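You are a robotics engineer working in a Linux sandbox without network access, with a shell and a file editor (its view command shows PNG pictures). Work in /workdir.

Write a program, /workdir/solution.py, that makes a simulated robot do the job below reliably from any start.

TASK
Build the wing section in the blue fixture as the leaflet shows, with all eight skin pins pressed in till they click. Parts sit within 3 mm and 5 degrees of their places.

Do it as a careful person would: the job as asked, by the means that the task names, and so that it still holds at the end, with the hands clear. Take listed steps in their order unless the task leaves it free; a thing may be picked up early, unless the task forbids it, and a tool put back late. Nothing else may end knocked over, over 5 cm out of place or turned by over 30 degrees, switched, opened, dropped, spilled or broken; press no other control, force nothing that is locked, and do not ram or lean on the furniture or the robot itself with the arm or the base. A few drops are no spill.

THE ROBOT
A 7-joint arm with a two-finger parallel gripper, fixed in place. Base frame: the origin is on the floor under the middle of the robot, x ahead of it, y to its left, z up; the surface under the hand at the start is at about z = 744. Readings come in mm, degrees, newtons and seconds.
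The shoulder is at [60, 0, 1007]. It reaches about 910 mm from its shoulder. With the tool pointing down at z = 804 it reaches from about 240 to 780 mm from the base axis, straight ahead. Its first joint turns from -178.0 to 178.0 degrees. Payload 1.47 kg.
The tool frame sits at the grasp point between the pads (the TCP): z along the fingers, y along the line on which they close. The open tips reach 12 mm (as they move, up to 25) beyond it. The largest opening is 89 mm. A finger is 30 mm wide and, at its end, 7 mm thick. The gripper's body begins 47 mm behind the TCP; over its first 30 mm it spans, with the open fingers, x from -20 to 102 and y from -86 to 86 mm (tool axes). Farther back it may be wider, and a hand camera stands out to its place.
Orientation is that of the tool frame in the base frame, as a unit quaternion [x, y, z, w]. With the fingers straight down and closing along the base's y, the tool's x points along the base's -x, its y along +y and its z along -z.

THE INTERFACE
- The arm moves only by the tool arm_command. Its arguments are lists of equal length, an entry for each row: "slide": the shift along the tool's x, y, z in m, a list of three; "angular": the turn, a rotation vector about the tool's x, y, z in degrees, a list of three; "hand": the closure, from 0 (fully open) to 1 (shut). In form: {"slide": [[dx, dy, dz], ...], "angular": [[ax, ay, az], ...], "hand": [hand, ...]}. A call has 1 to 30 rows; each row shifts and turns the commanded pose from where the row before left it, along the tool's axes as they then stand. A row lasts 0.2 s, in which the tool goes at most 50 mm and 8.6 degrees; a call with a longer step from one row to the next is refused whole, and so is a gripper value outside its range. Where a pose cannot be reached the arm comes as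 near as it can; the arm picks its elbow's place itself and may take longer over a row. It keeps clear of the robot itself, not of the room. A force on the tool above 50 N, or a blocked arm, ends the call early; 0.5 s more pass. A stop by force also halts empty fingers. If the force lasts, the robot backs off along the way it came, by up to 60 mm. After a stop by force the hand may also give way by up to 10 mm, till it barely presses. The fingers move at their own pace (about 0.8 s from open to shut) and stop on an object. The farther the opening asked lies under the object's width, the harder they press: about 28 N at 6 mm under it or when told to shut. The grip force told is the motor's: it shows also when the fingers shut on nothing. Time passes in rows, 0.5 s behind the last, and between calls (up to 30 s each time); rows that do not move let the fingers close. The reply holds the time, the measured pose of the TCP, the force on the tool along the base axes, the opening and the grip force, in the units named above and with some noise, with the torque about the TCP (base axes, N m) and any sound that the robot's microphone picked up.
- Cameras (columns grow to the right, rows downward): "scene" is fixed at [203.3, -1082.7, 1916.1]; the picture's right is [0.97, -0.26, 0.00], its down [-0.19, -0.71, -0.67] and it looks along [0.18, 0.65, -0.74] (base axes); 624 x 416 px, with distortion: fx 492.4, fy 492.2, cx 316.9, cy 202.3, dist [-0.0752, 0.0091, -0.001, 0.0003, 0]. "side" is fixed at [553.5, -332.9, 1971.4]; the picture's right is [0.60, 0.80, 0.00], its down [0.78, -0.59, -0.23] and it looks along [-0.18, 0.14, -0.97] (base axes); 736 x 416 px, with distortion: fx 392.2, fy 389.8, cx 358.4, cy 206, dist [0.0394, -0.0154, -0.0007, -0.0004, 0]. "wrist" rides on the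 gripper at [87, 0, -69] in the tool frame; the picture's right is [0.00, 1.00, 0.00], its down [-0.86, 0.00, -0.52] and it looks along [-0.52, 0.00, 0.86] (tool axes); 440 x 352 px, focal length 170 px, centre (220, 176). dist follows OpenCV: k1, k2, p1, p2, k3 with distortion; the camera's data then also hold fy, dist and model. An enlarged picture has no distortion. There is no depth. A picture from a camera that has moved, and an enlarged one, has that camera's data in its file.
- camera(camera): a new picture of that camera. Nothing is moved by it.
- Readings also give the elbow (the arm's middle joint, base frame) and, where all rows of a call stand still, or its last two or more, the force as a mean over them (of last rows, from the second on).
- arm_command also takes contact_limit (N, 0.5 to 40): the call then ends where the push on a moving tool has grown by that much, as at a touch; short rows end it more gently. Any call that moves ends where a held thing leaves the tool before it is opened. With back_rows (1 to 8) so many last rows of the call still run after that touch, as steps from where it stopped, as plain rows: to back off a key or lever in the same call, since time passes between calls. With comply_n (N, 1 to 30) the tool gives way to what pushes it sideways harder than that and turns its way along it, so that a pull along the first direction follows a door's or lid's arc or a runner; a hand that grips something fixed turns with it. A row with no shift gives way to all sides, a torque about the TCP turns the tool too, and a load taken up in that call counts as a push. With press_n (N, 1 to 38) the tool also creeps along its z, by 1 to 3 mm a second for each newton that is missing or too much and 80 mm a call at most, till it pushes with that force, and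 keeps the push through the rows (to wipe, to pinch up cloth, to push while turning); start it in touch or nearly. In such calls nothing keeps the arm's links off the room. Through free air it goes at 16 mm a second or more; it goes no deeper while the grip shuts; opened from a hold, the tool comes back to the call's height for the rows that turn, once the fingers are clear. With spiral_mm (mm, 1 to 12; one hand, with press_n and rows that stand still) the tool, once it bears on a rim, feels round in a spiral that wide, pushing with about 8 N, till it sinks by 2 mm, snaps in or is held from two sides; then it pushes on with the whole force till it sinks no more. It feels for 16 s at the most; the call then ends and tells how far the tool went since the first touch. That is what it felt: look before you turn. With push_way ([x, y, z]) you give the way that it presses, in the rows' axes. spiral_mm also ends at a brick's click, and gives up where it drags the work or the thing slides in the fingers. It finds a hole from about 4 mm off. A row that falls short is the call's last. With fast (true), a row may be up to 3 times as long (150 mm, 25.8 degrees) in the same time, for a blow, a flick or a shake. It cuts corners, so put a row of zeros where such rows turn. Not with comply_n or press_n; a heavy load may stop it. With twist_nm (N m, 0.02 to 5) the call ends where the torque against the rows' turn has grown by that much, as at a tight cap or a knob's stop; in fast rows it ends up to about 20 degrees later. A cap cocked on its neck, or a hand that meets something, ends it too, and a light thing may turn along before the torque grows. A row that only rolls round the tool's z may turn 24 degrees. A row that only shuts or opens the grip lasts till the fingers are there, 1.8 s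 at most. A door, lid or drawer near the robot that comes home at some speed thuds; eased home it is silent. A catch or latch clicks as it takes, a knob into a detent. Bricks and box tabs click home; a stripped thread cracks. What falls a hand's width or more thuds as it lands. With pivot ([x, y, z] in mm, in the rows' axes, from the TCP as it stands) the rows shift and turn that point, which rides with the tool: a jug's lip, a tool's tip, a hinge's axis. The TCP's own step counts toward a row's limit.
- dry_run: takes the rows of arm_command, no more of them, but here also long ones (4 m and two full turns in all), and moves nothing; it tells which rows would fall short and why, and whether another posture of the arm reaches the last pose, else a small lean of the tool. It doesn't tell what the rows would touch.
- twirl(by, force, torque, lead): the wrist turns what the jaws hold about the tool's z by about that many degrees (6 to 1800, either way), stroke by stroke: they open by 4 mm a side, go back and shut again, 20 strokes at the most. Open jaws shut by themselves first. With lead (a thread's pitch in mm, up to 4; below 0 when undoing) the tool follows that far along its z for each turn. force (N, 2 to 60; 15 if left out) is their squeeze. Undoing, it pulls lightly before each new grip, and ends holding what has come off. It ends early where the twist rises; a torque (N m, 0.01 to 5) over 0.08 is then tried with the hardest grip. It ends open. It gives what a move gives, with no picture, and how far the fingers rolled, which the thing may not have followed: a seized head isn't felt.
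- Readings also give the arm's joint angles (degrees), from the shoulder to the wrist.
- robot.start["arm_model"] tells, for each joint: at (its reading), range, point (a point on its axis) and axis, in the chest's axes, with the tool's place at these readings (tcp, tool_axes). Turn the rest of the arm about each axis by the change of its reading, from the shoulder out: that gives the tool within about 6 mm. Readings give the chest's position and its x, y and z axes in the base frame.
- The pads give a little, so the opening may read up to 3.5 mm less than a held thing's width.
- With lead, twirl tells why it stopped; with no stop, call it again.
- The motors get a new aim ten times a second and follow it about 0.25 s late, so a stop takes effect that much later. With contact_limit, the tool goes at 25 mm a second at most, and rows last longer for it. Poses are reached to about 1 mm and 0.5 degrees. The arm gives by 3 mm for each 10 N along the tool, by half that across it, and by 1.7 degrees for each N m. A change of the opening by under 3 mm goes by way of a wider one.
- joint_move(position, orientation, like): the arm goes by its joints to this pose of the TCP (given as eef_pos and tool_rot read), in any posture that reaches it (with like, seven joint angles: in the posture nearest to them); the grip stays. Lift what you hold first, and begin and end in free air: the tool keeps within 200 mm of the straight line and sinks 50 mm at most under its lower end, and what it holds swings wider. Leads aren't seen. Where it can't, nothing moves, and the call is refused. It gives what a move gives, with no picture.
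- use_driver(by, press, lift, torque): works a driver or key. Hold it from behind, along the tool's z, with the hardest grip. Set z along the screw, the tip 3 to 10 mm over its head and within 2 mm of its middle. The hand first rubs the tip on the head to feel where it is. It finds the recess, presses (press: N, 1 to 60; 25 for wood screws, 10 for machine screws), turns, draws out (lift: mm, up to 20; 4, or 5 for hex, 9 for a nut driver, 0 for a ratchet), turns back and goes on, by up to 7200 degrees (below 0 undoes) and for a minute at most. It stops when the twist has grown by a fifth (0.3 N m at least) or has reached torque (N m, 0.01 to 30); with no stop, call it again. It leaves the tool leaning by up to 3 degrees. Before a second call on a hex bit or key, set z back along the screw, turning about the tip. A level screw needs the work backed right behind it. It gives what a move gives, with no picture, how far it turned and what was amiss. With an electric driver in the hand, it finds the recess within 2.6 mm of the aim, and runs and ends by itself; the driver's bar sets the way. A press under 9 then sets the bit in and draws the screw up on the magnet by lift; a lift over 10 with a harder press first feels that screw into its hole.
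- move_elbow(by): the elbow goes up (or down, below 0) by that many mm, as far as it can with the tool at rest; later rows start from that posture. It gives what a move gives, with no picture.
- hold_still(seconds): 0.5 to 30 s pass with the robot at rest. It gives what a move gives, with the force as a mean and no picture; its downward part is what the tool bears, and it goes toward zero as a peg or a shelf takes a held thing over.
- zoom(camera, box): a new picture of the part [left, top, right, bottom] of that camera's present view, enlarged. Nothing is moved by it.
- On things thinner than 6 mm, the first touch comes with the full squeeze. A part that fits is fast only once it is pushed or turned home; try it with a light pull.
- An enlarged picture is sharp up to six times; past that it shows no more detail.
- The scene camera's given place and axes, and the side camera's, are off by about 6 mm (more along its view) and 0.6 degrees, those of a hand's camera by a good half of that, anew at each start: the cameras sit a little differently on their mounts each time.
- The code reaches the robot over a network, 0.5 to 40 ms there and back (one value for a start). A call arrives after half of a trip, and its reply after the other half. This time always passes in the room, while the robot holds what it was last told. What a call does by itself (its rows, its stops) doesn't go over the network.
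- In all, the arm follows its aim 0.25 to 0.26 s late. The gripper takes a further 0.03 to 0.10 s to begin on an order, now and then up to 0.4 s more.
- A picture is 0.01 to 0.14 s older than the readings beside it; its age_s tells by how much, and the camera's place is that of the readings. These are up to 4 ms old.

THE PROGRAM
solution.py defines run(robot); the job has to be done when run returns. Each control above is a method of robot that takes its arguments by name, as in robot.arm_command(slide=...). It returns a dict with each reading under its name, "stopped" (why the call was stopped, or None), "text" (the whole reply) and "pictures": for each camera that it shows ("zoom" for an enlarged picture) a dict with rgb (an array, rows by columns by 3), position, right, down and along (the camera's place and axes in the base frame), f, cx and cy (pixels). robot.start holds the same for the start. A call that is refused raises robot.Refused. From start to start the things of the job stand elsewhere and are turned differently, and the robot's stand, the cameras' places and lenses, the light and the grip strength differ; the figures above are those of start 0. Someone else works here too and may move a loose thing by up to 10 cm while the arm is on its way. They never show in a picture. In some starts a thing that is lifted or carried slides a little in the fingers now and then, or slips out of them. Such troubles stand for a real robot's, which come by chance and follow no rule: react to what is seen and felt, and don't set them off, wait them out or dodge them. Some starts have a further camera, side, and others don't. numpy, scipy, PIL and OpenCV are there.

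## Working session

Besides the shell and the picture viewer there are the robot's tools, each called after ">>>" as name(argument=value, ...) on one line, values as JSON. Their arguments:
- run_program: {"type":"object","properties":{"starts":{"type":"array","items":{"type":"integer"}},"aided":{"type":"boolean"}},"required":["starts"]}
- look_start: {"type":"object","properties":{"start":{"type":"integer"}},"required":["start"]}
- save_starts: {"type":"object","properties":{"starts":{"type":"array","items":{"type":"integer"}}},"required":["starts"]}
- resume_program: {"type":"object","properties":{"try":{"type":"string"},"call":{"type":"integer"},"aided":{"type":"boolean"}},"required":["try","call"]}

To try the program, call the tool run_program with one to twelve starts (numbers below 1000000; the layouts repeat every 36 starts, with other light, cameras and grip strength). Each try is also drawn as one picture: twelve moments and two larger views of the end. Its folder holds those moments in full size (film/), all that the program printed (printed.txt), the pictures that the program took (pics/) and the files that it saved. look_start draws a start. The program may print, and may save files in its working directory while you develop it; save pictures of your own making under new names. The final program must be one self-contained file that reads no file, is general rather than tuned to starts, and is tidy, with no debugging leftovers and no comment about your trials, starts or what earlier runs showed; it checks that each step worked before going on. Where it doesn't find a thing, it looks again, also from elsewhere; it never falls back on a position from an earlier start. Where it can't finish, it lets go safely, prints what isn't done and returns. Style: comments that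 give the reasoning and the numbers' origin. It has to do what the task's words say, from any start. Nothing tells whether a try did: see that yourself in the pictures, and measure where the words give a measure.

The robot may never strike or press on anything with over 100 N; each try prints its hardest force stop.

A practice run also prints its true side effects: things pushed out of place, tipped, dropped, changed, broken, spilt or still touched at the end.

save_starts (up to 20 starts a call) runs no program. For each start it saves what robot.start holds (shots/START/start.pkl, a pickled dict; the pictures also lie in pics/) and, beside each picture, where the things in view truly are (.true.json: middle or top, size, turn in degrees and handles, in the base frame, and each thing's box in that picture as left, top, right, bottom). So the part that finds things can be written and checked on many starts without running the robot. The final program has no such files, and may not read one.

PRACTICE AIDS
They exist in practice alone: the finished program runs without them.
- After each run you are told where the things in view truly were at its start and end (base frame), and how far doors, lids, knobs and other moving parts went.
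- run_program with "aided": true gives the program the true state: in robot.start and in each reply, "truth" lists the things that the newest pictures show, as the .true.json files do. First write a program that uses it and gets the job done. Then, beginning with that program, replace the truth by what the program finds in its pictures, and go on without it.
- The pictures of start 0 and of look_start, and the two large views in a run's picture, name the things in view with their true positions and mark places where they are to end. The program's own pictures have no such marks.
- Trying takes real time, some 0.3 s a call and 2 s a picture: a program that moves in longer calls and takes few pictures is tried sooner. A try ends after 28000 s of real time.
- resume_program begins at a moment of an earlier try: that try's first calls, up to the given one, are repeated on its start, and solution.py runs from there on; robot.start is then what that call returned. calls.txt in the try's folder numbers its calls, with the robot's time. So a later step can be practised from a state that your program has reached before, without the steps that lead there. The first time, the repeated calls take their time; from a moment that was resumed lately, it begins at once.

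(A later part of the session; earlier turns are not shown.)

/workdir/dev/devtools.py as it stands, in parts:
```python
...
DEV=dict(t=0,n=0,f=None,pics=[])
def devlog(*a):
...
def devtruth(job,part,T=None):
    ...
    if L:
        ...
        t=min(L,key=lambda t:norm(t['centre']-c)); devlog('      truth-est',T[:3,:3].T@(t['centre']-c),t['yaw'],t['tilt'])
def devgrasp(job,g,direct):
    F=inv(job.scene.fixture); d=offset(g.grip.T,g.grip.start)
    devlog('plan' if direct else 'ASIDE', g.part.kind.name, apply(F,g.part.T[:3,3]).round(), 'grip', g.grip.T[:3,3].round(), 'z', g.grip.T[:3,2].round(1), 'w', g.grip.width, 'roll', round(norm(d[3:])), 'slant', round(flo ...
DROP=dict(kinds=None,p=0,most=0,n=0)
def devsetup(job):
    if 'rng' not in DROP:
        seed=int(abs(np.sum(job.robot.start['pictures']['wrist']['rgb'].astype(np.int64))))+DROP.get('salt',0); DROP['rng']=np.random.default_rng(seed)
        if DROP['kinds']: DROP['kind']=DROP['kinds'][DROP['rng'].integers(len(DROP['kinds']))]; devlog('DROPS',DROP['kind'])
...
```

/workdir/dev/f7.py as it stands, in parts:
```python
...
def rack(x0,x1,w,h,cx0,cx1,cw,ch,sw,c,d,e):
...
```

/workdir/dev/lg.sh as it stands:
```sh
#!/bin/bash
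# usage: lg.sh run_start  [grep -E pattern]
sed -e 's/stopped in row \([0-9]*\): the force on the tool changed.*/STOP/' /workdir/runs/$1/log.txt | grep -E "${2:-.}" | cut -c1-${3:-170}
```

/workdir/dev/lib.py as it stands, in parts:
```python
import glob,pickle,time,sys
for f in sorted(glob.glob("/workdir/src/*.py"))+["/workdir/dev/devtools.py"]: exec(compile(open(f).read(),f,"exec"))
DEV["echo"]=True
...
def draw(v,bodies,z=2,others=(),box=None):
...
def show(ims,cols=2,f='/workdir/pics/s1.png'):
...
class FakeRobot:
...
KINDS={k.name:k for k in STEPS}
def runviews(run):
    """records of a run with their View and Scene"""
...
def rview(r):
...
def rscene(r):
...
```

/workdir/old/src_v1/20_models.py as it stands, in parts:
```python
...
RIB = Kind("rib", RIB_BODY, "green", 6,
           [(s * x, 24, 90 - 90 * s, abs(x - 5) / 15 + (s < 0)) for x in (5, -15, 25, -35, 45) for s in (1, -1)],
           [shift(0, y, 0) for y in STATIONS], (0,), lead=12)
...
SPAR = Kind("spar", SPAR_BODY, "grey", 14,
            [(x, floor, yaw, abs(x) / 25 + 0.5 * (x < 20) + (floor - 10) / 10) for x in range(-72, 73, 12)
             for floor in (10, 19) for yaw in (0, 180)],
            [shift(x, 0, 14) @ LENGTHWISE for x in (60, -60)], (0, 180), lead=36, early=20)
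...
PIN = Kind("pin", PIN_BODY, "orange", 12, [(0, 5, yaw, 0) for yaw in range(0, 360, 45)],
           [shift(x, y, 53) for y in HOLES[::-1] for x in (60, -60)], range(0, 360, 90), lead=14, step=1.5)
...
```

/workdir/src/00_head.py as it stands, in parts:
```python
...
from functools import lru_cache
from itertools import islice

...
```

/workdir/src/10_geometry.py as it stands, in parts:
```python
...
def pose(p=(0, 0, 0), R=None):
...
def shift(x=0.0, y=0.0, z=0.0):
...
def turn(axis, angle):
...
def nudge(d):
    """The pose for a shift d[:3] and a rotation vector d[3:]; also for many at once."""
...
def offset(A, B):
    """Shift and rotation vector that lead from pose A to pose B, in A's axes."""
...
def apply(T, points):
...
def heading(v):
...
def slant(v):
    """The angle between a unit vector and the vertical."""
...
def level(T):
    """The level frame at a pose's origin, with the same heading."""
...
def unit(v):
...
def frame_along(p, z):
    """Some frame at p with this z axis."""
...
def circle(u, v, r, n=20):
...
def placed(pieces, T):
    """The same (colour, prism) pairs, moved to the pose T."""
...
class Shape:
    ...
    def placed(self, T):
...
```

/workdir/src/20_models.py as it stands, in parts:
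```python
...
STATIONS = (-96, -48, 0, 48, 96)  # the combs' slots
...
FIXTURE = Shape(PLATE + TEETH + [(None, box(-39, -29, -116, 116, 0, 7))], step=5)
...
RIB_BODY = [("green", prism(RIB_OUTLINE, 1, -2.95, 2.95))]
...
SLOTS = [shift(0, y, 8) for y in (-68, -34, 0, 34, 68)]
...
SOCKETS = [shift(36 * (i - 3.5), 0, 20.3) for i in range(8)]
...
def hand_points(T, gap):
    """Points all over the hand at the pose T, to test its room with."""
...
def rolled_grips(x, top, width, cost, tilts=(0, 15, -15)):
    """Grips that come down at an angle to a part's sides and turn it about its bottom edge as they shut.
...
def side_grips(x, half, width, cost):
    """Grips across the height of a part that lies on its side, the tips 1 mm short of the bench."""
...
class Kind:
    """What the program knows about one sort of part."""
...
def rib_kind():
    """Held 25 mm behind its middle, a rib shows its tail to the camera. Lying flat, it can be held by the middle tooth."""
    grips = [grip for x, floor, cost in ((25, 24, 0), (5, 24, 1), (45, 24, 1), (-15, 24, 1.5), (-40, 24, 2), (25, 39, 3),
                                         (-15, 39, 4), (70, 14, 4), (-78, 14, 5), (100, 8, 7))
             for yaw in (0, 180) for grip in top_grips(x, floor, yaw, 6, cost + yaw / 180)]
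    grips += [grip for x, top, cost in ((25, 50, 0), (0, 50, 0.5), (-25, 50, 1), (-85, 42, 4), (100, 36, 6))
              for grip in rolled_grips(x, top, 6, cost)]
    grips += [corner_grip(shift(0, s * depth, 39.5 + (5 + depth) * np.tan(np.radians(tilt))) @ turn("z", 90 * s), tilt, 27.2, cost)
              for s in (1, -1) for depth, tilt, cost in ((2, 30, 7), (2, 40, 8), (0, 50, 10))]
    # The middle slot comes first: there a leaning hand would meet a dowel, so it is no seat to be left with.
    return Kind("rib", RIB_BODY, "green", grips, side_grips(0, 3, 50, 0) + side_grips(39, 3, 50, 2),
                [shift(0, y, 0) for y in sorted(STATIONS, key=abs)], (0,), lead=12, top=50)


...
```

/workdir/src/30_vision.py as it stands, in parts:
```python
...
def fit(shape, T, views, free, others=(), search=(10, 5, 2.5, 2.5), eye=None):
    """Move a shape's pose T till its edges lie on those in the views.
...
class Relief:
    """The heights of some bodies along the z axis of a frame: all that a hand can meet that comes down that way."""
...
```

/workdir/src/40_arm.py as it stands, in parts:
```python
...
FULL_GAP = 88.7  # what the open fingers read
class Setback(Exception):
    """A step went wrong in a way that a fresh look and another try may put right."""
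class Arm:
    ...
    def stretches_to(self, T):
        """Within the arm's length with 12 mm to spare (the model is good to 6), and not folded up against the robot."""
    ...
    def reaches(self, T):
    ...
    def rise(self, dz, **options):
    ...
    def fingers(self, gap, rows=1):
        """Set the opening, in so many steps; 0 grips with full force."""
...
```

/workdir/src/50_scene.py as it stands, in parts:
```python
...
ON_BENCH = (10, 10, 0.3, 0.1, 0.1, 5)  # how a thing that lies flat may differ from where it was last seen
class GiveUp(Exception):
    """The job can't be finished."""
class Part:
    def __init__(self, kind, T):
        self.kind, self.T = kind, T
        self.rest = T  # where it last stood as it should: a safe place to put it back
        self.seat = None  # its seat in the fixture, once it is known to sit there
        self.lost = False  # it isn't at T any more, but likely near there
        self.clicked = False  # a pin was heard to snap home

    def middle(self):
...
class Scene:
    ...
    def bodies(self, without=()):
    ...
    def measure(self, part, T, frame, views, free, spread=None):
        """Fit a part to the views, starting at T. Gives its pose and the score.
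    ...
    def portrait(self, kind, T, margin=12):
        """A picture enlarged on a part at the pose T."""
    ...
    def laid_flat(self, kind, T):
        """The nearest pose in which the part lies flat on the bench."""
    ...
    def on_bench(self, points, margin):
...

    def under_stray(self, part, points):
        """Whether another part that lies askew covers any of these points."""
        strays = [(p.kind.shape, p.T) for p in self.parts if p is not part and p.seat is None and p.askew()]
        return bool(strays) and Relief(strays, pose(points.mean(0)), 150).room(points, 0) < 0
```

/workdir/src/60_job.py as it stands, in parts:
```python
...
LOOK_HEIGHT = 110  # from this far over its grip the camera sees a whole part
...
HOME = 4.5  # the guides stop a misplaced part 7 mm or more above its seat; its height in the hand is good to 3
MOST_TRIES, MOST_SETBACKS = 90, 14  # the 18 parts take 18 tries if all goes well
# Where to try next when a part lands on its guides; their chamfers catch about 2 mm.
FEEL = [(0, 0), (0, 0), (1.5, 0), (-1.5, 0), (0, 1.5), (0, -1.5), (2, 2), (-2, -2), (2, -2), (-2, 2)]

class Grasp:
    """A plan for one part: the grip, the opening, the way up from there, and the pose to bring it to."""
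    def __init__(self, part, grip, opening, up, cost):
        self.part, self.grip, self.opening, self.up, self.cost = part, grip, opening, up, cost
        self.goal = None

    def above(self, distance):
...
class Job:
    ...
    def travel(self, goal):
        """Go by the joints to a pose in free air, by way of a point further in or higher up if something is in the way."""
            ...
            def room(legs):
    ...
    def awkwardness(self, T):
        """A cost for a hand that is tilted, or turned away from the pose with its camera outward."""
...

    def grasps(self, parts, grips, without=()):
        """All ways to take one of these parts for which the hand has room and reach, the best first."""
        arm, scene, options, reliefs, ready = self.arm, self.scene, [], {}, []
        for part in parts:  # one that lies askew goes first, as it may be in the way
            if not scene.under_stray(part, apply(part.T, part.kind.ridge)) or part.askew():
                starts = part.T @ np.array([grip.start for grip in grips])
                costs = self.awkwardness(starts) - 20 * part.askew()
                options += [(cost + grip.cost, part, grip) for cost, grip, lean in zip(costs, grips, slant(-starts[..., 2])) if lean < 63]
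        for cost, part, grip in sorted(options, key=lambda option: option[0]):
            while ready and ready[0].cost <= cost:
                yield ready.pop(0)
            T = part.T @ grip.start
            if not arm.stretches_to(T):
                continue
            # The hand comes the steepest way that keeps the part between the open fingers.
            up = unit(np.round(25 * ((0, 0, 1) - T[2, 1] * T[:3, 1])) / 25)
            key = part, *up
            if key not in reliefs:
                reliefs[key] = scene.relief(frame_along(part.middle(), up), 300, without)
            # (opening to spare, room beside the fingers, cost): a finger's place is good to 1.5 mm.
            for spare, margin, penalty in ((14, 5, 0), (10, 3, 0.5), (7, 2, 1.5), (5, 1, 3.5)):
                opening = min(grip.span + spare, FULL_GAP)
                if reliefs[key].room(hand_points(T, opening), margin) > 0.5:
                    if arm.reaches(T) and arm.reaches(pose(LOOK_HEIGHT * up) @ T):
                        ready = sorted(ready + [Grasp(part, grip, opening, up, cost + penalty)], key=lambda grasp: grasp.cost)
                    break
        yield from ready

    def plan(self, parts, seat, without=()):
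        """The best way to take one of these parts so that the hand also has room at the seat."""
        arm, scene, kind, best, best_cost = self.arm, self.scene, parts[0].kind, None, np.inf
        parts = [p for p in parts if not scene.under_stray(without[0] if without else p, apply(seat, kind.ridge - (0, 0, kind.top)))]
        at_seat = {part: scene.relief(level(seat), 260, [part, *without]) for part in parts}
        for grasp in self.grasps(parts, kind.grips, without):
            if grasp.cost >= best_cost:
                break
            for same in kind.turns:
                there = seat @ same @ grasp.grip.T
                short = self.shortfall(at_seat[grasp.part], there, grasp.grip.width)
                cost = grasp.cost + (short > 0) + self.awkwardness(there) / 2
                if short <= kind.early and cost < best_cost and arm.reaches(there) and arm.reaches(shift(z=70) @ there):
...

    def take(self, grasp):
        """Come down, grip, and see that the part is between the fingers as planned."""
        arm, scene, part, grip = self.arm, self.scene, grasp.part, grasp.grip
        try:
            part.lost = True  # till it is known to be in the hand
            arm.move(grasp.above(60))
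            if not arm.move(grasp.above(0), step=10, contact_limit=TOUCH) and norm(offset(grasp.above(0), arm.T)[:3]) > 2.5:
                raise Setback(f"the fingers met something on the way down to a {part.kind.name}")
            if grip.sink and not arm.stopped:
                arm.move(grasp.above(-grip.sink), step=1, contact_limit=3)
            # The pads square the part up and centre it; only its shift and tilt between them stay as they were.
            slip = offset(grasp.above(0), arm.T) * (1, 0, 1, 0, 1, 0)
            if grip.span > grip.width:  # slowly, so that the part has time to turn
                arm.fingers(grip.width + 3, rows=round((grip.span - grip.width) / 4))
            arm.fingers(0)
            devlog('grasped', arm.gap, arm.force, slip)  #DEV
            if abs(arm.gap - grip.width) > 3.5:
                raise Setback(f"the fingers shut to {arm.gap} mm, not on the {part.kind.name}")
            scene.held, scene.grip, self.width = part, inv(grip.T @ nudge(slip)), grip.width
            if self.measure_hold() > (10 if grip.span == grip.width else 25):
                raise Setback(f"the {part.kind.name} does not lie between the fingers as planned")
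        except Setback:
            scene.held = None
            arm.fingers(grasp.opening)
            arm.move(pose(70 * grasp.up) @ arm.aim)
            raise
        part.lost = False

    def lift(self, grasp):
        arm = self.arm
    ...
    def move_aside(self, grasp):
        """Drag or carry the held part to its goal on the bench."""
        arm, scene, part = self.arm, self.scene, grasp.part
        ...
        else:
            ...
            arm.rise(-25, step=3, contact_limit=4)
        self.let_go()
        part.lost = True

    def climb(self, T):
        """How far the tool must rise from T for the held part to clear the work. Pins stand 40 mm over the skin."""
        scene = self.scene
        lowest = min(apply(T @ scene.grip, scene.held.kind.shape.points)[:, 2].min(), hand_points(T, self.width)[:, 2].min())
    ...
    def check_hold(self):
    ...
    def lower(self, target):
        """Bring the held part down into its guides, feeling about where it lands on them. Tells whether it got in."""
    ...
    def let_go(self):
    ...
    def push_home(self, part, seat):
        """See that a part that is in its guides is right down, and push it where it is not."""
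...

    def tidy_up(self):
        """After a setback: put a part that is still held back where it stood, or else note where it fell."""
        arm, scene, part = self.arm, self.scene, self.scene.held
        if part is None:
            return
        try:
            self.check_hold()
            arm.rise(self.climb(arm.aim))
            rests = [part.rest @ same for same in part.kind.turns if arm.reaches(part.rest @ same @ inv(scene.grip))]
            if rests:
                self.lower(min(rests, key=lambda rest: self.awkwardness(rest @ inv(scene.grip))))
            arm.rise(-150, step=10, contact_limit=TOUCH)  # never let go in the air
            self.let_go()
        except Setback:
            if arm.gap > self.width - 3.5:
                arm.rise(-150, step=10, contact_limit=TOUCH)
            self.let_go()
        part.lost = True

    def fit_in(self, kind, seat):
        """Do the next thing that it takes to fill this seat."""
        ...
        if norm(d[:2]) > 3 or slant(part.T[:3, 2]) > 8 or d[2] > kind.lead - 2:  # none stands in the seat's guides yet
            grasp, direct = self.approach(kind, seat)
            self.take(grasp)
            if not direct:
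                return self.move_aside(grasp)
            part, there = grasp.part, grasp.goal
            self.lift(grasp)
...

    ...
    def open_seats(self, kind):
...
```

```bash
cd /workdir; dev/lg.sh 012_start47 "hunt" | tail -1; dev/lg.sh 012_start46 "hunt" | tail -1; cat > dev/t6.py <<'EOF'
exec(open('dev/lib.py').read())
ims=[]
for run in sys.argv[1:]:
    run,k=(run.split(':')+['-2'])[:2]
    R=runviews(run); ims.append(np.array(Image.open(R[int(k)]['file']).convert('RGB')))
show(ims,2)
EOF
python3 dev/t6.py 012_start39:-3 012_start47:-3 012_start38:-3 012_start46:-3
```

```text
163.6 hunt rib 6.25 56.8 14.73 -0.62 0.79 -0. 0.87
243.5 hunt rib 90.72 510.46 -9.05 0.18 -0.98 0. 0.89
```

View /workdir/pics/s1.png

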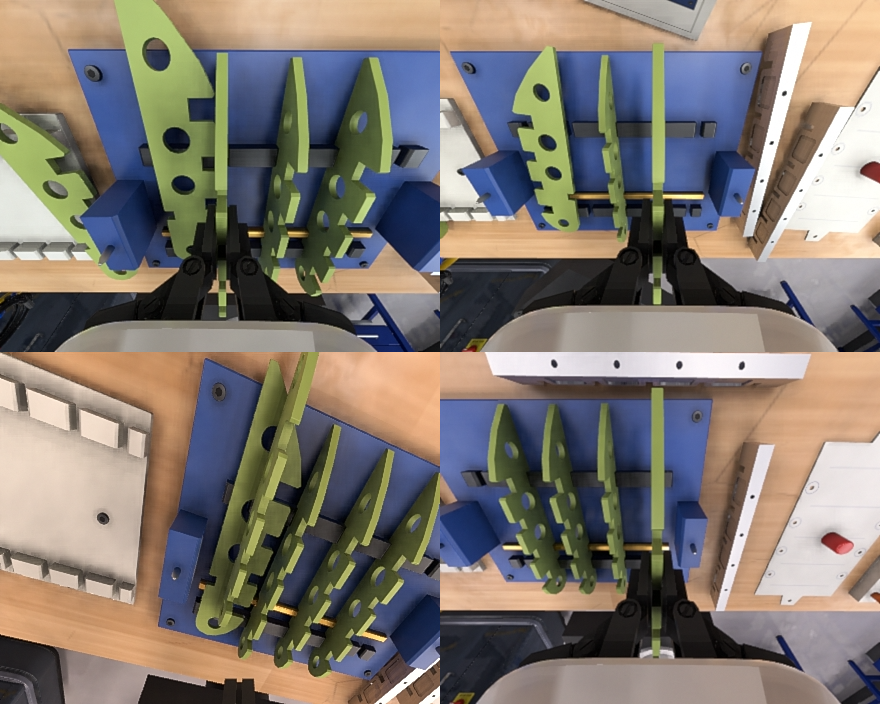

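```bash
cd /workdir; python3 - <<'EOF'
p='src/60_job.py'; s=open(p).read()
i=s.index("    def grasps(self"); j=s.index("    def take(self, grasp):")
s=s[:i]+'''    def grasps(self, parts, grips, without=()):
        """All ways to take one of these parts for which the hand has room and reach, the best first."""
        arm, scene, options, reliefs, ready = self.arm, self.scene, [], {}, []
        for part in parts:
            if part.askew() or not scene.covered(apply(part.T, part.kind.ridge), scene.strays()):
                starts = part.T @ np.array([grip.start for grip in grips])
                options += [(cost + grip.cost + 3 * part.tried.count(grip.cost), part, grip)
                            for cost, grip, lean in zip(self.awkwardness(starts), grips, slant(-starts[..., 2])) if lean < 63]
        for cost, part, grip in sorted(options, key=lambda option: option[0]):
            while ready and ready[0].cost <= cost:
                yield ready.pop(0)
            T = part.T @ grip.start
            if not arm.stretches_to(T):
                continue
            # The hand comes the steepest way that keeps the part between the open fingers.
            up = unit(np.round(25 * ((0, 0, 1) - T[2, 1] * T[:3, 1])) / 25)
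            key = part, *up
            if key not in reliefs:
                reliefs[key] = scene.relief(frame_along(part.middle(), up), 300, without)
            # (opening to spare, room beside the fingers, cost): a finger's place is good to 1.5 mm.
            for spare, margin, penalty in ((14, 5, 0), (10, 3, 0.5), (7, 2, 1.5), (5, 1, 3.5)):
                opening = min(grip.span + spare, FULL_GAP)
                if reliefs[key].room(hand_points(T, opening), margin) > 0.5:
                    if arm.reaches(T) and arm.reaches(pose(LOOK_HEIGHT * up) @ T):
                        ready = sorted(ready + [Grasp(part, grip, opening, up, cost + penalty)], key=lambda grasp: grasp.cost)
                    break
        yield from ready

    def targets(self, part, seat):
        """Where a part may be set in upright, as (pose, relief round it, cost, purpose).

        Its seat, unless a stray part lies there; and for a fallen rib the rack's free slots, to be taken afresh from.
        """
        scene, kind = self.scene, part.kind
        places = [(seat, 0, "seat", scene.strays())]
        if kind is RIB and part.askew():
            places += [(scene.rack @ slot @ way, 3, "stand", scene.parts) for slot in SLOTS for way in (np.eye(4), shift(20) @ turn("z", 180))]
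        return [(T, scene.relief(level(T), 260, [part]), cost, purpose) for T, cost, purpose, others in places
                if not scene.covered(apply(T, kind.ridge - (0, 0, kind.top)), [p for p in others if p is not part])]

    def plan(self, targets, without=()):
        """The best way to take a part so that the hand also has room at one of that part's targets."""
        arm, best, best_cost = self.arm, None, np.inf
        parts = [part for part in targets if targets[part]]
        for grasp in self.grasps(parts, parts[0].kind.grips, without) if parts else []:
            if grasp.cost >= best_cost:
                break
            kind = grasp.part.kind
            for (target, relief, extra, purpose), same in product(targets[grasp.part], kind.turns):
                there = target @ same @ grasp.grip.T
                short = self.shortfall(relief, there, grasp.grip.width)
                cost = grasp.cost + extra + (short > 0) + self.awkwardness(there) / 2
                if short <= kind.early and cost < best_cost and arm.reaches(there) and arm.reaches(shift(z=70) @ there):
                    best, best_cost, grasp.goal, grasp.purpose = grasp, cost, target @ same, purpose
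        return best

    def places_for(self, grasp):
        """Where a part might be moved to, the nearest first, each with the poses that it passes on the bench."""
        scene, part, kind = self.scene, grasp.part, grasp.part.kind
        if grasp.grip.drag:
            for distance in (30, 60, 100, 150):
                for way in circle(0, 0, 1, 12):
                    yield [shift(*(s * way)) @ part.T for s in range(5, distance + 1, 5)]
            return
        flat = scene.laid_flat(kind, part.T)
        flat = shift(*-apply(flat, kind.middle)[:2]) @ flat
        if kind is SPAR and abs(flat[2, 1]) > 0.9:  # on its side: across the rack's teeth, a finger gets under its top edge
            across = turn("z", 90 - heading(flat[:, 2])) @ flat
            away = -np.sign(offset(scene.rack, scene.fixture)[1])  # the hand leans away from the fixture
            for edge in (92, 76, 58, 42, 24):
                yield [scene.rack @ shift(10, 0, 21.5) @ turn("z", 90 - 90 * away)
                       @ shift(0, edge - kind.top + kind.middle[2], -scene.bench[2, 3]) @ across]
        x0, x1, y0, y1 = scene.extent
        spots = [apply(scene.bench, (x, y, 0))[:2] for x in np.arange(x0, x1, 50) for y in np.arange(y0, y1, 50)]
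        for spot in sorted(spots, key=lambda spot: norm(spot - part.middle()[:2])):
            for yaw in (0, 45, -45, 90, -90, 135, -135, 180):
                yield [shift(*spot) @ turn("z", yaw) @ flat]

    def plan_aside(self, part, targets):
        """For a part that can't be taken as it lies: a way to move it to where it can be, or at least off the fixture."""
        arm, scene, kind, fallback = self.arm, self.scene, part.kind, None
        relief = scene.relief(scene.bench, 700, [part])
        for grasp in islice(self.grasps([part], kind.handles + (kind.grips if part.askew() else [])), 3):
            trials = 0
            for path in self.places_for(grasp):
                goal, T = path[-1], path[-1] @ grasp.grip.T
                points = apply(goal, kind.shape.points)
                if not (arm.stretches_to(T) and scene.on_bench(points, 40) and relief.room(points, 3 if grasp.grip.drag else 15) > -1
                        and all(relief.room(np.vstack([apply(S, kind.shape.points), hand_points(S @ grasp.grip.T, grasp.opening)]), 0) > -1
                                for S in path) and arm.reaches(T) and arm.reaches(shift(z=100) @ T)):
                    continue
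                grasp = copy(grasp)
                grasp.goal, grasp.purpose, trials = goal, "aside", trials + 1
                if self.plan({Part(kind, goal): targets}, [part]):
                    return grasp
                fallback = fallback or grasp
                if trials == 40:
                    break
        return fallback if scene.on_fixture(part) else None

    def choose(self, kind, seat):
        """The next grasp. A stray part goes first where that can be done: more parts round it would only box it in."""
        loose = [p for p in self.scene.parts if p.kind is kind and p.seat is None]
        for askew in (True, False):
            targets = {part: self.targets(part, seat) for part in loose if part.askew() == askew}
            asides = (self.plan_aside(part, targets[part]) for part in targets if len(part.tried) < MOST_GRASPS)
            grasp = self.plan(targets) or next(filter(None, asides), None)
            if grasp:
                return grasp
        raise GiveUp(f"there is no way to take the next {kind.name}")

    @staticmethod
    def shortfall(relief, T, width):
        """How far above the pose T the hand has to stop, to have room for letting go."""
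        return max(0, 1.5 - relief.room(hand_points(T, width + 7), 2))

    def approach(self, kind, seat):
        """Choose a grasp, hover over the part and measure it there; it may have been moved since it was last seen."""
        scene = self.scene
        for _ in range(3):
            grasp = self.choose(kind, seat)
            part = grasp.part
            devgrasp(self, grasp)  #DEV
            self.travel(grasp.above(LOOK_HEIGHT))
            self.arm.fingers(grasp.opening)
            if part.askew():  # it was just measured from four sides
                free, spread = (1, 1, 0.3, 0.3, 0.3, 0.5), None
            else:
                free = {PIN: (3, 3, 0.3, 1, 1, 0), RIB: (10, 3, 0.3, 1.5, 0.1, 1)}.get(kind, ON_BENCH)
                spread = None if kind in (PIN, RIB) else (60, 10, 0, 0, 0, 3)
            T, score = scene.measure(part, part.T, level(part.T), [scene.portrait(kind, part.T)], free, spread)
            moved = norm(offset(part.T, T)[:3])
            devlog('hover', kind.name, offset(part.T, T), score); devtruth(self, part, T)  #DEV
            if score < (0.5 if part.askew() else 0.72):
                part.lost = True
                raise Setback(f"a {kind.name} is not where it was")
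            part.rest, part.T = part.rest if part.askew() else T, T
            if moved < 3:
                return grasp
        raise Setback(f"the {kind.name}'s place is uncertain")

'''+s[j:]
s=s.replace("""        self.goal = None
""","""        self.goal = self.purpose = None  # "seat", "stand" (a slot to take it from afresh) or "aside" (on the bench)
""")
s=s.replace("""            part.lost = True  # till it is known to be in the hand
""","""            part.lost = True  # till it is known to be in the hand
            part.tried.append(grip.cost)
""")
s=s.replace("""            raise
        part.lost = False
""","""            raise
        part.T, part.lost = arm.T @ scene.grip, False
""")
i=s.index("    def tidy_up(self):"); j=s.index("    def fit_in(self")
s=s[:i]+'''    def tidy_up(self):
        """After a setback: put a part that is still held back where it was taken, or else note where it fell."""
        arm, part = self.arm, self.scene.held
        if part is None:
            return
        try:
            self.check_hold()
            arm.rise(self.climb(arm.aim))
            self.lower(part.T)
        except Setback as why:
            print(f"Putting it down here: {why}")
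        if arm.gap > self.width - 3.5:
            arm.rise(-200, step=10, contact_limit=4)  # never let go in the air
        self.let_go()
        part.lost = True

'''+s[j:]
s=s.replace("""            grasp, direct = self.approach(kind, seat)
            self.take(grasp)
            if not direct:
                return self.move_aside(grasp)
""","""            grasp = self.approach(kind, seat)
            self.take(grasp)
            if grasp.purpose == "aside":
                return self.move_aside(grasp)
""")
s=s.replace("""            self.let_go()
        self.push_home(part, there)
""","""            self.let_go()
            if grasp.purpose == "stand":
                part.T = part.rest = there
                return
        self.push_home(part, there)
""")
s=s.replace("MOST_TRIES, MOST_SETBACKS = 90, 14  # the 18 parts take 18 tries if all goes well","MOST_TRIES, MOST_SETBACKS = 70, 12  # the 18 parts take 18 tries if all goes well\nMOST_GRASPS = 7  # a part that has been taken so often is moved about no more")
s=s.replace("(0, 1.5), (0, -1.5), (2, 2), (-2, -2), (2, -2), (-2, 2)]","(0, 1.5), (0, -1.5)]")
open(p,'w').write(s)

p='src/50_scene.py'; s=open(p).read()
i=s.index("    def under_stray")
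s=s[:i]+'''    def on_fixture(self, part):
        points = apply(inv(self.fixture) @ part.T, part.kind.shape.points)
        return np.any(np.all((points > FIXTURE.corners.min(0))[:, :2] & (points < FIXTURE.corners.max(0))[:, :2], 1))

    def strays(self):
        return [p for p in self.parts if p.seat is None and p.askew()]

    @staticmethod
    def covered(points, parts):
        """Whether one of these parts lies over any of the points."""
        return bool(parts) and Relief([(p.kind.shape, p.T) for p in parts], pose(points.mean(0)), 150).room(points, 0) < 0
'''
s=s.replace("""        self.clicked = False""","""        self.tried = []  # the sorts of grip that it was taken with, by their costs: another sort is liked better next time
        self.clicked = False""")
open(p,'w').write(s)

p='src/20_models.py'; s=open(p).read()
s=s.replace("""    # The middle slot comes first: there a leaning hand would meet a dowel, so it is no seat to be left with.
    return Kind("rib", RIB_BODY, "green", grips, side_grips(0, 3, 50, 0) + side_grips(39, 3, 50, 2),
                [shift(0, y, 0) for y in sorted(STATIONS, key=abs)], (0,), lead=12, top=50)""","""    handles = [grip for x in (10, 0, 25, -15, 40, -30, 54, -44, 68, -58) for grip in side_grips(x, 3, 50, ((x - 10) / 25) ** 2)]
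    return Kind("rib", RIB_BODY, "green", grips, handles, [shift(0, y, 0) for y in STATIONS], (0,), lead=12, top=50)""")
s=s.replace("""              for grip in rolled_grips(x, top, 6, cost)]""","""              for grip in rolled_grips(x, top, 6, cost + 1)]""")
s=s.replace("((2, 30, 7), (2, 40, 8), (0, 50, 10))]","((2, 30, 2), (2, 40, 2.5), (0, 50, 4.5))]")
open(p,'w').write(s)
p='src/00_head.py'; s=open(p).read()
s=s.replace("from itertools import islice","from itertools import islice, product")
open(p,'w').write(s)
p='dev/devtools.py'; s=open(p).read()
s=s.replace("def devgrasp(job,g,direct):\n","def devgrasp(job,g):\n    direct=g.purpose=='seat'\n").replace("'plan' if direct else 'ASIDE'","'plan' if direct else str(g.purpose).upper()").replace("*(() if direct else","*(() if direct or g.goal is None else")
s=s.replace("    devsetup(job)\n    if DROP","    devsetup(job)\n    if DEV['t']>DROP.get('limit',1400): print('DEV TIME LIMIT'); return True\n    if DROP")
open(p,'w').write(s)
EOF
cat > dev/t5.py <<'EOF'
exec(open('dev/lib.py').read())
def rjob(run,k=-1):
    R=runviews(run)
    if isinstance(k,float): k=min(range(len(R)),key=lambda i:abs(R[i]['t']-k))
    sc=rscene(R[k]); job=Job(FakeRobot(0)); sc.arm=job.arm; job.scene=sc; sc.extent=(-202,380,-612,582)
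    for p in sc.parts:
        if p.kind is RIB and p.seat is None: p.rest=min([sc.rack@s for s in SLOTS],key=lambda T:norm(offset(T,p.T)))
        if p.kind is PIN and p.seat is None: p.rest=min([sc.bar@s for s in SOCKETS],key=lambda T:norm(offset(T,p.T)))
    return job,sc
def sim(job,kind,n=6):
    "play the planner with ideal outcomes"
    sc=job.scene; sc.held=None
    for _ in range(n):
        if not job.open_seats(kind): print('done'); return
        seat=job.open_seats(kind)[0]; t=time.time()
        try: g=job.choose(kind,seat)
        except GiveUp as e: print('GIVEUP',round(time.time()-t)); return
        print('%4.1f'%(time.time()-t),end=' '); devgrasp(job,g); p=g.part; p.T=g.goal; p.tried.append(g.grip.cost)
        if g.purpose=='seat': p.seat=g.goal
        if g.purpose!='aside' or slant(p.T[:3,2])<1 and kind not in (RIB,PIN): p.rest=p.T
def setT(sc,p,xyz,z):
    p.T=min([q for q in [p.T]],key=id)
if __name__=='__main__':
    for a in sys.argv[1:]:
        run,t,kind=a.split(':'); print('==',a); job,sc=rjob(run,float(t)); sim(job,KINDS[kind],9)
EOF
python3 dev/t5.py 012_start39:92:rib 012_start39:166:rib 012_start46:165:rib 012_start41:222:rib 012_start38:120:rib
```

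```text
== 012_start39:92:rib
 4.6 ASIDE rib -11. 208. 13  grip -58. 21. 25  z 0. -1. 0  w 50 roll 0 slant 0 open 64 cost 7.55 carry 136. -490. -9  
 3.4 plan rib -10. 231. -4  grip 25. 0. 49  z 0. -0. -1  w 6 roll 0 slant 0 open 20 cost 0.18
 3.5 plan rib -10. 265. -4  grip 25. 0. 49  z 0. -0. -1  w 6 roll 0 slant 0 open 20 cost 0.19
 3.6 plan rib -10. 299. -4  grip 25. 0. 49  z 0. -0. -1  w 6 roll 0 slant 0 open 20 cost 0.21
 3.6 plan rib -10. 333. -4  grip 25. 0. 49  z 0. -0. -1  w 6 roll 0 slant 0 open 20 cost 0.23
GIVEUP 3
== 012_start39:166:rib
 1.4 plan rib 35. 103. 15  grip -0. 26. 54  z 0. -0.6 -0.8 w 27.20 roll 0 slant 50 open 32 cost 12.68
 4.4 ASIDE rib -11. 208. 13  grip 68. 21. 25  z 0. -1. 0  w 50 roll 0 slant 0 open 64 cost 5.50 carry 210. -534. -9  
 0.9 plan rib 210. -534. -9  grip -0. 26. 54  z 0. -0.6 -0.8 w 27.20 roll 0 slant 50 open 32 cost 12.45
 0.2 plan rib -10. 299. -4  grip 25. 0. 49  z 0. -0. -1  w 6 roll 0 slant 0 open 20 cost 0.21
 0.1 plan rib -10. 333. -4  grip 25. 0. 49  z 0. -0. -1  w 6 roll 0 slant 0 open 20 cost 0.23
done
== 012_start46:165:rib
 0.8 plan rib 3. 106. 15  grip -0. 29. 50  z 0. -0.8 -0.6 w 27.20 roll 0 slant 40 open 32 cost 13.39
 0.3 plan rib -10. 265. -4  grip 25. 0. 49  z 0. -0. -1  w 6 roll 0 slant 0 open 20 cost 0.22
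 0.2 plan rib -10. 299. -4  grip 25. 0. 49  z 0. -0. -1  w 6 roll 0 slant 0 open 20 cost 0.23
 0.1 plan rib -10. 333. -4  grip 25. 0. 49  z 0. -0. -1  w 6 roll 0 slant 0 open 20 cost 0.24
done
== 012_start41:222:rib
 0.5 plan rib -10. 298. 86  grip 25. 0. 49  z 0. -0. -1  w 6 roll 0 slant 1 open 20 cost 0.27
 0.1 plan rib -10. 333. -6  grip 25. 0. 49  z 0. -0. -1  w 6 roll 0 slant 0 open 20 cost 0.21
done
== 012_start38:120:rib
 0.8 plan rib 17. 105. 16  grip -0. 29. 50  z 0. -0.8 -0.6 w 27.20 roll 0 slant 41 open 32 cost 13.48
 0.3 plan rib -10. 265. -4  grip 25. 0. 49  z 0. -0. -1  w 6 roll 0 slant 0 open 20 cost 0.20
 0.2 plan rib -10. 299. -4  grip 25. 0. 49  z 0. -0. -1  w 6 roll 0 slant 0 open 20 cost 0.21
 0.1 plan rib -10. 333. -4  grip 25. 0. 49  z 0. -0. -1  w 6 roll 0 slant 0 open 20 cost 0.22
done
```

```bash
cd /workdir; cat > dev/t7.py <<'EOF'
exec(open('dev/t5.py').read().split("if __name__")[0])
job,sc=rjob('012_start39',92.); sc.held=None; arm=job.arm
part=sc.strays()[0]; seat=job.open_seats(RIB)[0]; tg=job.targets(part,seat); print([(t[3],apply(inv(sc.fixture),t[0][:3,3]).round()) for t in tg], sc.on_fixture(part))
print([(p.kind.name,apply(inv(sc.fixture),p.T[:3,3]).round()[:2]) for p in sc.parts if p.kind not in (RIB,PIN)], apply(inv(sc.fixture),sc.stand[:3,3]), heading(sc.stand[:,0]))
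relief=sc.relief(sc.bench,700,[part]); g=next(job.grasps([part],RIB.handles)); from collections import Counter; C=Counter(); n=0
for path in job.places_for(g):
    goal=path[-1]; T=goal@g.grip.T; pts=apply(goal,RIB.shape.points)
    r='stretch' if not arm.stretches_to(T) else 'bench' if not sc.on_bench(pts,40) else 'room' if relief.room(pts,15)<=-1 else 'hand' if relief.room(hand_points(T,g.opening),0)<=-1 else 'reach' if not arm.reaches(T) else 'ok'
    C[r]+=1
    if r=='ok' and n<14:
        n+=1; h=Part(RIB,goal); G=list(job.grasps([h],RIB.grips,[part])); old=part.T; part.T=goal; G2=list(job.grasps([part],RIB.grips)); part.T=old
        print(apply(inv(sc.fixture),goal[:3,3]).round(),goal[:3,2].round(1),[(x.grip.cost,x.opening) for x in G],len(G2),bool(job.plan({h:tg},[part])))
print(C)
EOF
python3 dev/t7.py
```

```text
[('seat', array([  0., -96.,   0.])), ('stand', array([-10., 197.,  -4.])), ('stand', array([ 10., 197.,  -4.]))] True
[('skin', array([  92., -350.])), ('stringer', array([124., 381.])), ('stringer', array([-24., 478.])), ('spar', array([  -0., -234.])), ('spar', array([  41., -200.]))] [185.4   51.92  -6.15] 2.1102626005754552
[ 136. -490.   -9.] [ 0.2 -1.   0. ] [] 0 False
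[ 186. -490.   -9.] [ 0.2 -1.   0. ] [] 0 False
Counter({'room': 938, 'bench': 920, 'stretch': 444, 'ok': 2})
```

```bash
cd /workdir; python3 - <<'EOF'
p='src/60_job.py'; s=open(p).read()
s=s.replace("def grasps(self, parts, grips, without=()):","def grasps(self, parts, grips):").replace("frame_along(part.middle(), up), 300, without)","frame_along(part.middle(), up), 300)")
s=s.replace("def plan(self, targets, without=()):","def plan(self, targets):").replace("self.grasps(parts, parts[0].kind.grips, without) if parts","self.grasps(parts, parts[0].kind.grips) if parts")
i=s.index("        flat = scene.laid_flat(kind, part.T)\n"); j=s.index("    def choose(self")
s=s[:i]+'''        flat = scene.laid_flat(kind, part.T)
        flat = turn("z", -heading(flat[:, kind.axis])) @ shift(*-apply(flat, kind.middle)[:2], -scene.bench[2, 3]) @ flat
        if kind in (RIB, SPAR) and abs(flat[2, 1]) > 0.9:  # on its side: across the rack's teeth, a finger gets under its edge
            for y, yaw in product((-60, 60, -45, 45, -25, 25, 0), (0, 180)):
                yield [scene.rack @ shift(10, y, 21.5) @ turn("z", yaw) @ flat]
        x0, x1, y0, y1 = scene.extent
        here = apply(inv(scene.bench), part.middle())[:2]
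        for spot in sorted(product(np.arange(x0, x1, 30), np.arange(y0, y1, 30)), key=lambda spot: norm(spot - here)):
            for yaw in range(0, 360, 30):
                yield [scene.bench @ shift(*spot) @ turn("z", yaw) @ flat]

    def plan_aside(self, part, targets):
        """For a part that can't be taken as it lies: a way to move it to where it can be, or at least off the fixture."""
        arm, scene, kind, now, fallback = self.arm, self.scene, part.kind, part.T, None
        relief = scene.relief(scene.bench, 700, [part])
        for grasp in list(islice(self.grasps([part], kind.handles + (kind.grips if part.askew() else [])), 3)):
            body = np.vstack([kind.shape.points, hand_points(grasp.grip.T, grasp.opening)])
            tried = []
            for path in self.places_for(grasp):
                goal, T = path[-1], path[-1] @ grasp.grip.T
                points = apply(goal, kind.shape.points[::3])
                if (relief.room(points, 3 if grasp.grip.drag else 8) < -1 or not scene.on_bench(points, 25)
                        or any(norm(goal[:3] - other[:3], axis=0) @ (300, 0, 0, 1) < (10 if len(tried) < 14 else 80) for other in tried)
                        or any(relief.room(apply(S, body), 0) < -1 for S in path)
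                        or not (arm.reaches(T) and arm.reaches(shift(z=100) @ T))):
                    continue
                tried.append(goal)
                part.T = goal
                works, part.T = self.plan({part: targets}), now
                grasp = copy(grasp)
                grasp.goal, grasp.purpose = goal, "aside"
                if works:
                    return grasp
                fallback = fallback or grasp
                if len(tried) == 80:
                    break
        return fallback if scene.on_fixture(part) else None

'''+s[j:]
open(p,'w').write(s)
p='src/50_scene.py'; s=open(p).read()
i=s.index("    def on_fixture"); j=s.index("    def strays")
s=s[:i]+'''    def on_fixture(self, part):
        return np.all(abs(apply(inv(self.fixture), part.middle())[:2] - (11, 0)) < (121, 150))

'''+s[j:]
open(p,'w').write(s)
EOF
python3 dev/t5.py 012_start39:92:rib 012_start39:166:rib 012_start41:290:rib 012_start36:140:rib; cat > dev/t8.py <<'EOF'
exec(open('dev/t5.py').read().split("if __name__")[0])
# last hunted pose of a run, taken from the log
import re
def logged(run,n=-1):
    L=[l for l in open(f'runs/{run}/log.txt') if ' hunt ' in l][n].split(); return float(L[0]),np.array(L[3:6],float),np.array(L[6:9],float)
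run='012_start47'; t,p,z=logged(run); job,sc=rjob(run); part=[q for q in sc.parts if q.kind is RIB and q.seat is None and q.T[2,3]>780][0]
x=np.array([-np.cos(np.radians(38)),-np.sin(np.radians(38)),0]); zf=sc.fixture[:3,:3].T@z; zf=unit(zf*(1,1,0)); print(zf)
for s in (1,-1):
    job,sc=rjob(run); part=[q for q in sc.parts if q.kind is RIB and q.seat is None and q.T[2,3]>780][0]
    x=s*np.cross(zf,(0,0,1)); part.T=sc.fixture@pose(p,np.c_[x,np.cross(zf,x),zf]); print(x); sim(job,RIB)
EOF
python3 dev/t8.py
```

```text
== 012_start39:92:rib
 5.1 ASIDE rib -11. 208. 13  grip -58. 21. 25  z 0. -1. 0  w 50 roll 0 slant 0 open 64 cost 7.55 carry 193. 493. -9  
 0.8 plan rib 193. 493. -9  grip -0. 26. 54  z 0. -0.6 -0.8 w 27.20 roll 0 slant 50 open 32 cost 12.34
 0.4 plan rib -10. 231. -4  grip 25. 0. 49  z 0. -0. -1  w 6 roll 0 slant 0 open 20 cost 0.18
 0.3 plan rib -10. 265. -4  grip 25. 0. 49  z 0. -0. -1  w 6 roll 0 slant 0 open 20 cost 0.19
 0.3 plan rib -10. 299. -4  grip 25. 0. 49  z 0. -0. -1  w 6 roll 0 slant 0 open 20 cost 0.21
 0.1 plan rib -10. 333. -4  grip 25. 0. 49  z 0. -0. -1  w 6 roll 0 slant 0 open 20 cost 0.23
done
== 012_start39:166:rib
 1.7 plan rib 35. 103. 15  grip -0. 26. 54  z 0. -0.6 -0.8 w 27.20 roll 0 slant 50 open 32 cost 12.68
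 1.7 ASIDE rib -11. 208. 13  grip 54. 21. 25  z 0. -1. 0  w 50 roll 0 slant 0 open 64 cost 3.22 carry -8. 229. 13  
 0.8 STAND rib -8. 229. 13  grip -0. 29. 50  z 0. -0.8 -0.6 w 27.20 roll 0 slant 40 open 32 cost 13.31 carry -10. 231. -4  
 0.3 plan rib -10. 231. -4  grip 25. 0. 49  z 0. -0. -1  w 6 roll 0 slant 0 open 20 cost 0.18
 0.2 plan rib -10. 299. -4  grip 25. 0. 49  z 0. -0. -1  w 6 roll 0 slant 0 open 20 cost 0.21
 0.1 plan rib -10. 333. -4  grip 25. 0. 49  z 0. -0. -1  w 6 roll 0 slant 0 open 20 cost 0.23
done
== 012_start41:290:rib
 1.4 ASIDE rib -8. 256. 13  grip 10. -21. 25  z 0. 1. -0  w 50 roll 0 slant 0 open 57 cost 1.73 carry -8. 181. 10  
 0.8 STAND rib -8. 181. 10  grip 0. -26. 54  z -0. 0.6 -0.8 w 27.20 roll 0 slant 50 open 32 cost 12.85 carry 9. 231. -6  
 0.2 plan rib -12. 332. -6  grip 25. 0. 49  z 0. -0. -1  w 6 roll 0 slant 0 open 20 cost 0.25
 0.1 plan rib 9. 231. -6  grip 25. -0. 49  z 0. 0. -1  w 6 roll 0 slant 0 open 20 cost 1.18
done
== 012_start36:140:rib
 0.9 plan rib 9. 176. -12  grip 25. 0. 49  z 0. -0. -1  w 6 roll 0 slant 0 open 16 cost 0.56
 1.8 ASIDE rib 18. 52. 16  grip 40. -21. 25  z 0. 1. -0  w 50 roll 0 slant 0 open 64 cost 1.53 carry -8. 181. 12  
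 0.9 plan rib -8. 181. 12  grip 0. -26. 54  z -0. 0.6 -0.8 w 27.20 roll 0 slant 50 open 32 cost 12.82
 0.3 plan rib -10. 265. -4  grip 25. 0. 49  z 0. -0. -1  w 6 roll 0 slant 0 open 20 cost 0.14
 0.2 plan rib -10. 299. -4  grip 25. 0. 49  z 0. -0. -1  w 6 roll 0 slant 0 open 20 cost 0.16
 0.1 plan rib -10. 333. -4  grip 25. 0. 49  z 0. -0. -1  w 6 roll 0 slant 0 open 20 cost 0.18
doneTraceback (most recent call last):
  File "/workdir/dev/t8.py", line 6, in <module>
    run='012_start47'; t,p,z=logged(run); job,sc=rjob(run); part=[q for q in sc.parts if q.kind is RIB and q.seat is None and q.T[2,3]>780][0]
                                                                 ~~~~~~~~~~~~~~~~~~~~~~~~~~~~~~~~~~~~~~~~~~~~~~~~~~~~~~~~~~~~~~~~~~~~~~~~~~^^^
IndexError: list index out of range
```

```bash
cd /workdir; python3 - <<'EOF'
p='src/60_job.py'; s=open(p).read()
s=s.replace('''        here = apply(inv(scene.bench), part.middle())[:2]
        for spot in sorted(product(np.arange(x0, x1, 30), np.arange(y0, y1, 30)), key=lambda spot: norm(spot - here)):
            for yaw in range(0, 360, 30):
                yield [scene.bench @ shift(*spot) @ turn("z", yaw) @ flat]
''','''        spots = np.random.default_rng(0).uniform((x0, y0, 0, 0), (x1, y1, 360, 500), (20000, 4))  # x, y, heading, luck
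        distance = norm(spots[:, :2] - apply(inv(scene.bench), part.middle())[:2], axis=1)
        for x, y, yaw, _ in spots[np.argsort(distance + spots[:, 3])]:
            yield [scene.bench @ shift(x, y) @ turn("z", yaw) @ flat]
''')
s=s.replace('''                        or any(norm(goal[:3] - other[:3], axis=0) @ (300, 0, 0, 1) < (10 if len(tried) < 14 else 80) for other in tried)
''','')
s=s.replace("            tried = []\n","            trials = 0\n").replace("                tried.append(goal)\n                part.T = goal\n","                part.T, trials = goal, trials + 1\n").replace("if len(tried) == 80:","if trials == 60:")
s=s.replace("Where a part might be moved to, the nearest first, each with","Where a part might be moved to, near places sooner than far ones, each with")
open(p,'w').write(s)
EOF
sed -i 's/and q.T\[2,3\]>780\]\[0\]/and abs(apply(inv(sc.fixture),q.T[:3,3])[1])<130][0]/g' dev/t8.py; python3 dev/t8.py;  python3 dev/t5.py 012_start39:92:rib | head -3
```

```text
[ 0.12  0.99 -0.  ]
[ 0.99 -0.12  0.  ]
 1.2 plan rib 1. -48. 0  grip 25. 0. 49  z 0. -0. -1  w 6 roll 0 slant 1 open 20 cost 0.16
 3.2 ASIDE rib 6. 57. 15  grip 40. -21. 25  z 0. 1. -0  w 50 roll 0 slant 0 open 64 cost 1.49 carry -8. 181. 13  
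 0.9 plan rib -8. 181. 13  grip 0. -26. 54  z -0. 0.6 -0.8 w 27.20 roll 0 slant 50 open 32 cost 12.80
 0.2 plan rib -10. 299. -3  grip 25. 0. 49  z 0. -0. -1  w 6 roll 0 slant 0 open 20 cost 0.15
 0.1 plan rib -10. 333. -3  grip 25. 0. 49  z 0. -0. -1  w 6 roll 0 slant 0 open 20 cost 0.16
done
[-0.99  0.12 -0.  ]
 1.0 plan rib 1. -48. 0  grip 25. 0. 49  z 0. -0. -1  w 6 roll 0 slant 1 open 20 cost 0.16
 1.7 ASIDE rib 6. 57. 15  grip -30. 21. 25  z 0. -1. -0  w 50 roll 0 slant 0 open 57 cost 4.11 carry -8. 229. 13  
 1.0 STAND rib -8. 229. 13  grip -0. 29. 50  z 0. -0.8 -0.6 w 27.20 roll 0 slant 40 open 32 cost 13.38 carry -10. 231. -4  
 0.3 plan rib -10. 231. -4  grip 25. 0. 49  z 0. -0. -1  w 6 roll 0 slant 0 open 20 cost 0.11
 0.3 plan rib -10. 299. -3  grip 25. 0. 49  z 0. -0. -1  w 6 roll 0 slant 0 open 20 cost 0.15
 0.1 plan rib -10. 333. -3  grip 25. 0. 49  z 0. -0. -1  w 6 roll 0 slant 0 open 20 cost 0.16
== 012_start39:92:rib
 7.0 ASIDE rib -11. 208. 13  grip -58. 21. 25  z 0. -1. 0  w 50 roll 0 slant 0 open 64 cost 7.55 carry 191. 520. -9  
 0.8 plan rib 191. 520. -9  grip -0. 26. 54  z 0. -0.6 -0.8 w 27.20 roll 0 slant 50 open 32 cost 12.39
```

```bash
cd /workdir; cat > dev/t9.py <<'EOF'
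exec(open('dev/lib.py').read())
R=runviews('012_start44'); ims=[]
for t in (106.9,154.4,159.7,171.8):
    k=min(range(len(R)),key=lambda i:abs(R[i]['t']-t)); r=R[k]; v=rview(r); sc=rscene(r); part=sc.held
    pads,before=v.tool@shift(z=18),v.tool@sc.grip; others=sc.bodies([part]); local=inv(pads)@before; shape=RIB.shape.placed(local)
    out=[]
    for dx in (-26,-13,0,13,26):
      for dz,ry in ((0,0),(5,0),(0,-6),(5,-6),(0,6)):
        f,score,_=fit(shape,pads@nudge(np.array([dx,0,dz,0,ry,0.])),[v],(3,.3,2,.15,2,.15),others,(4,2.5,2.5,2.5)); out.append((round(score,2),offset(pads,f)[[0,2,4]].round(1),f))
    out.sort(key=lambda o:-o[0]); print(t,[o[:2] for o in out[:7]])
    ims.append(draw(v,[(shape,out[0][2])],1,others))
show(ims,2)
EOF
python3 dev/t9.py
```

```text
106.9 [(np.float64(0.75), array([-11. ,   4.8,  -6.7])), (np.float64(0.74), array([-13.1,   0.1,  -6.4])), (np.float64(0.73), array([-26.6,  -0.6,  -0.4])), (np.float64(0.72), array([-25.1,  -1.2,  -6.7])), (np.float64(0.72), array([-13.3,   0.6,  -2.2])), (np.float64(0.72), array([-0.9,  4.9, -8.4])), (np.float64(0.71), array([-24.5,   5.1,   0.1]))]
154.4 [(np.float64(0.76), array([-25.5,   4.8,  -5.3])), (np.float64(0.75), array([-23.7,   0.6,  -6.7])), (np.float64(0.72), array([-13.7,   0.9,  -6.5])), (np.float64(0.7), array([-27.5,  -0.4,  -1.2])), (np.float64(0.7), array([-25.1,   5.6,  -0.5])), (np.float64(0.7), array([-13. ,   5.5,  -6.6])), (np.float64(0.67), array([-12.8,   6. ,  -1.4]))]
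159.7 [(np.float64(0.75), array([-26.8,  -0.1,  -6.8])), (np.float64(0.74), array([-10.3,   5.8,  -6.7])), (np.float64(0.72), array([-26.5,   5. ,  -2.3])), (np.float64(0.72), array([-13.1,   1. ,  -8.6])), (np.float64(0.7), array([-26.2,   5.1,  -5.7])), (np.float64(0.68), array([-26.2,   1.2,  -0.5])), (np.float64(0.65), array([-1.6,  4.9, -7.9]))]
171.8 [(np.float64(0.85), array([-0. ,  0.1,  1.1])), (np.float64(0.85), array([13. ,  2.9, -2.1])), (np.float64(0.84), array([12.3,  3.7, -4.3])), (np.float64(0.83), array([3.3, 5.4, 1.3])), (np.float64(0.82), array([ 1.1, -1.5, -4.6])), (np.float64(0.82), array([ 3.1,  4.3, -2.8])), (np.float64(0.82), array([13.9,  0.2, -6. ]))]
```

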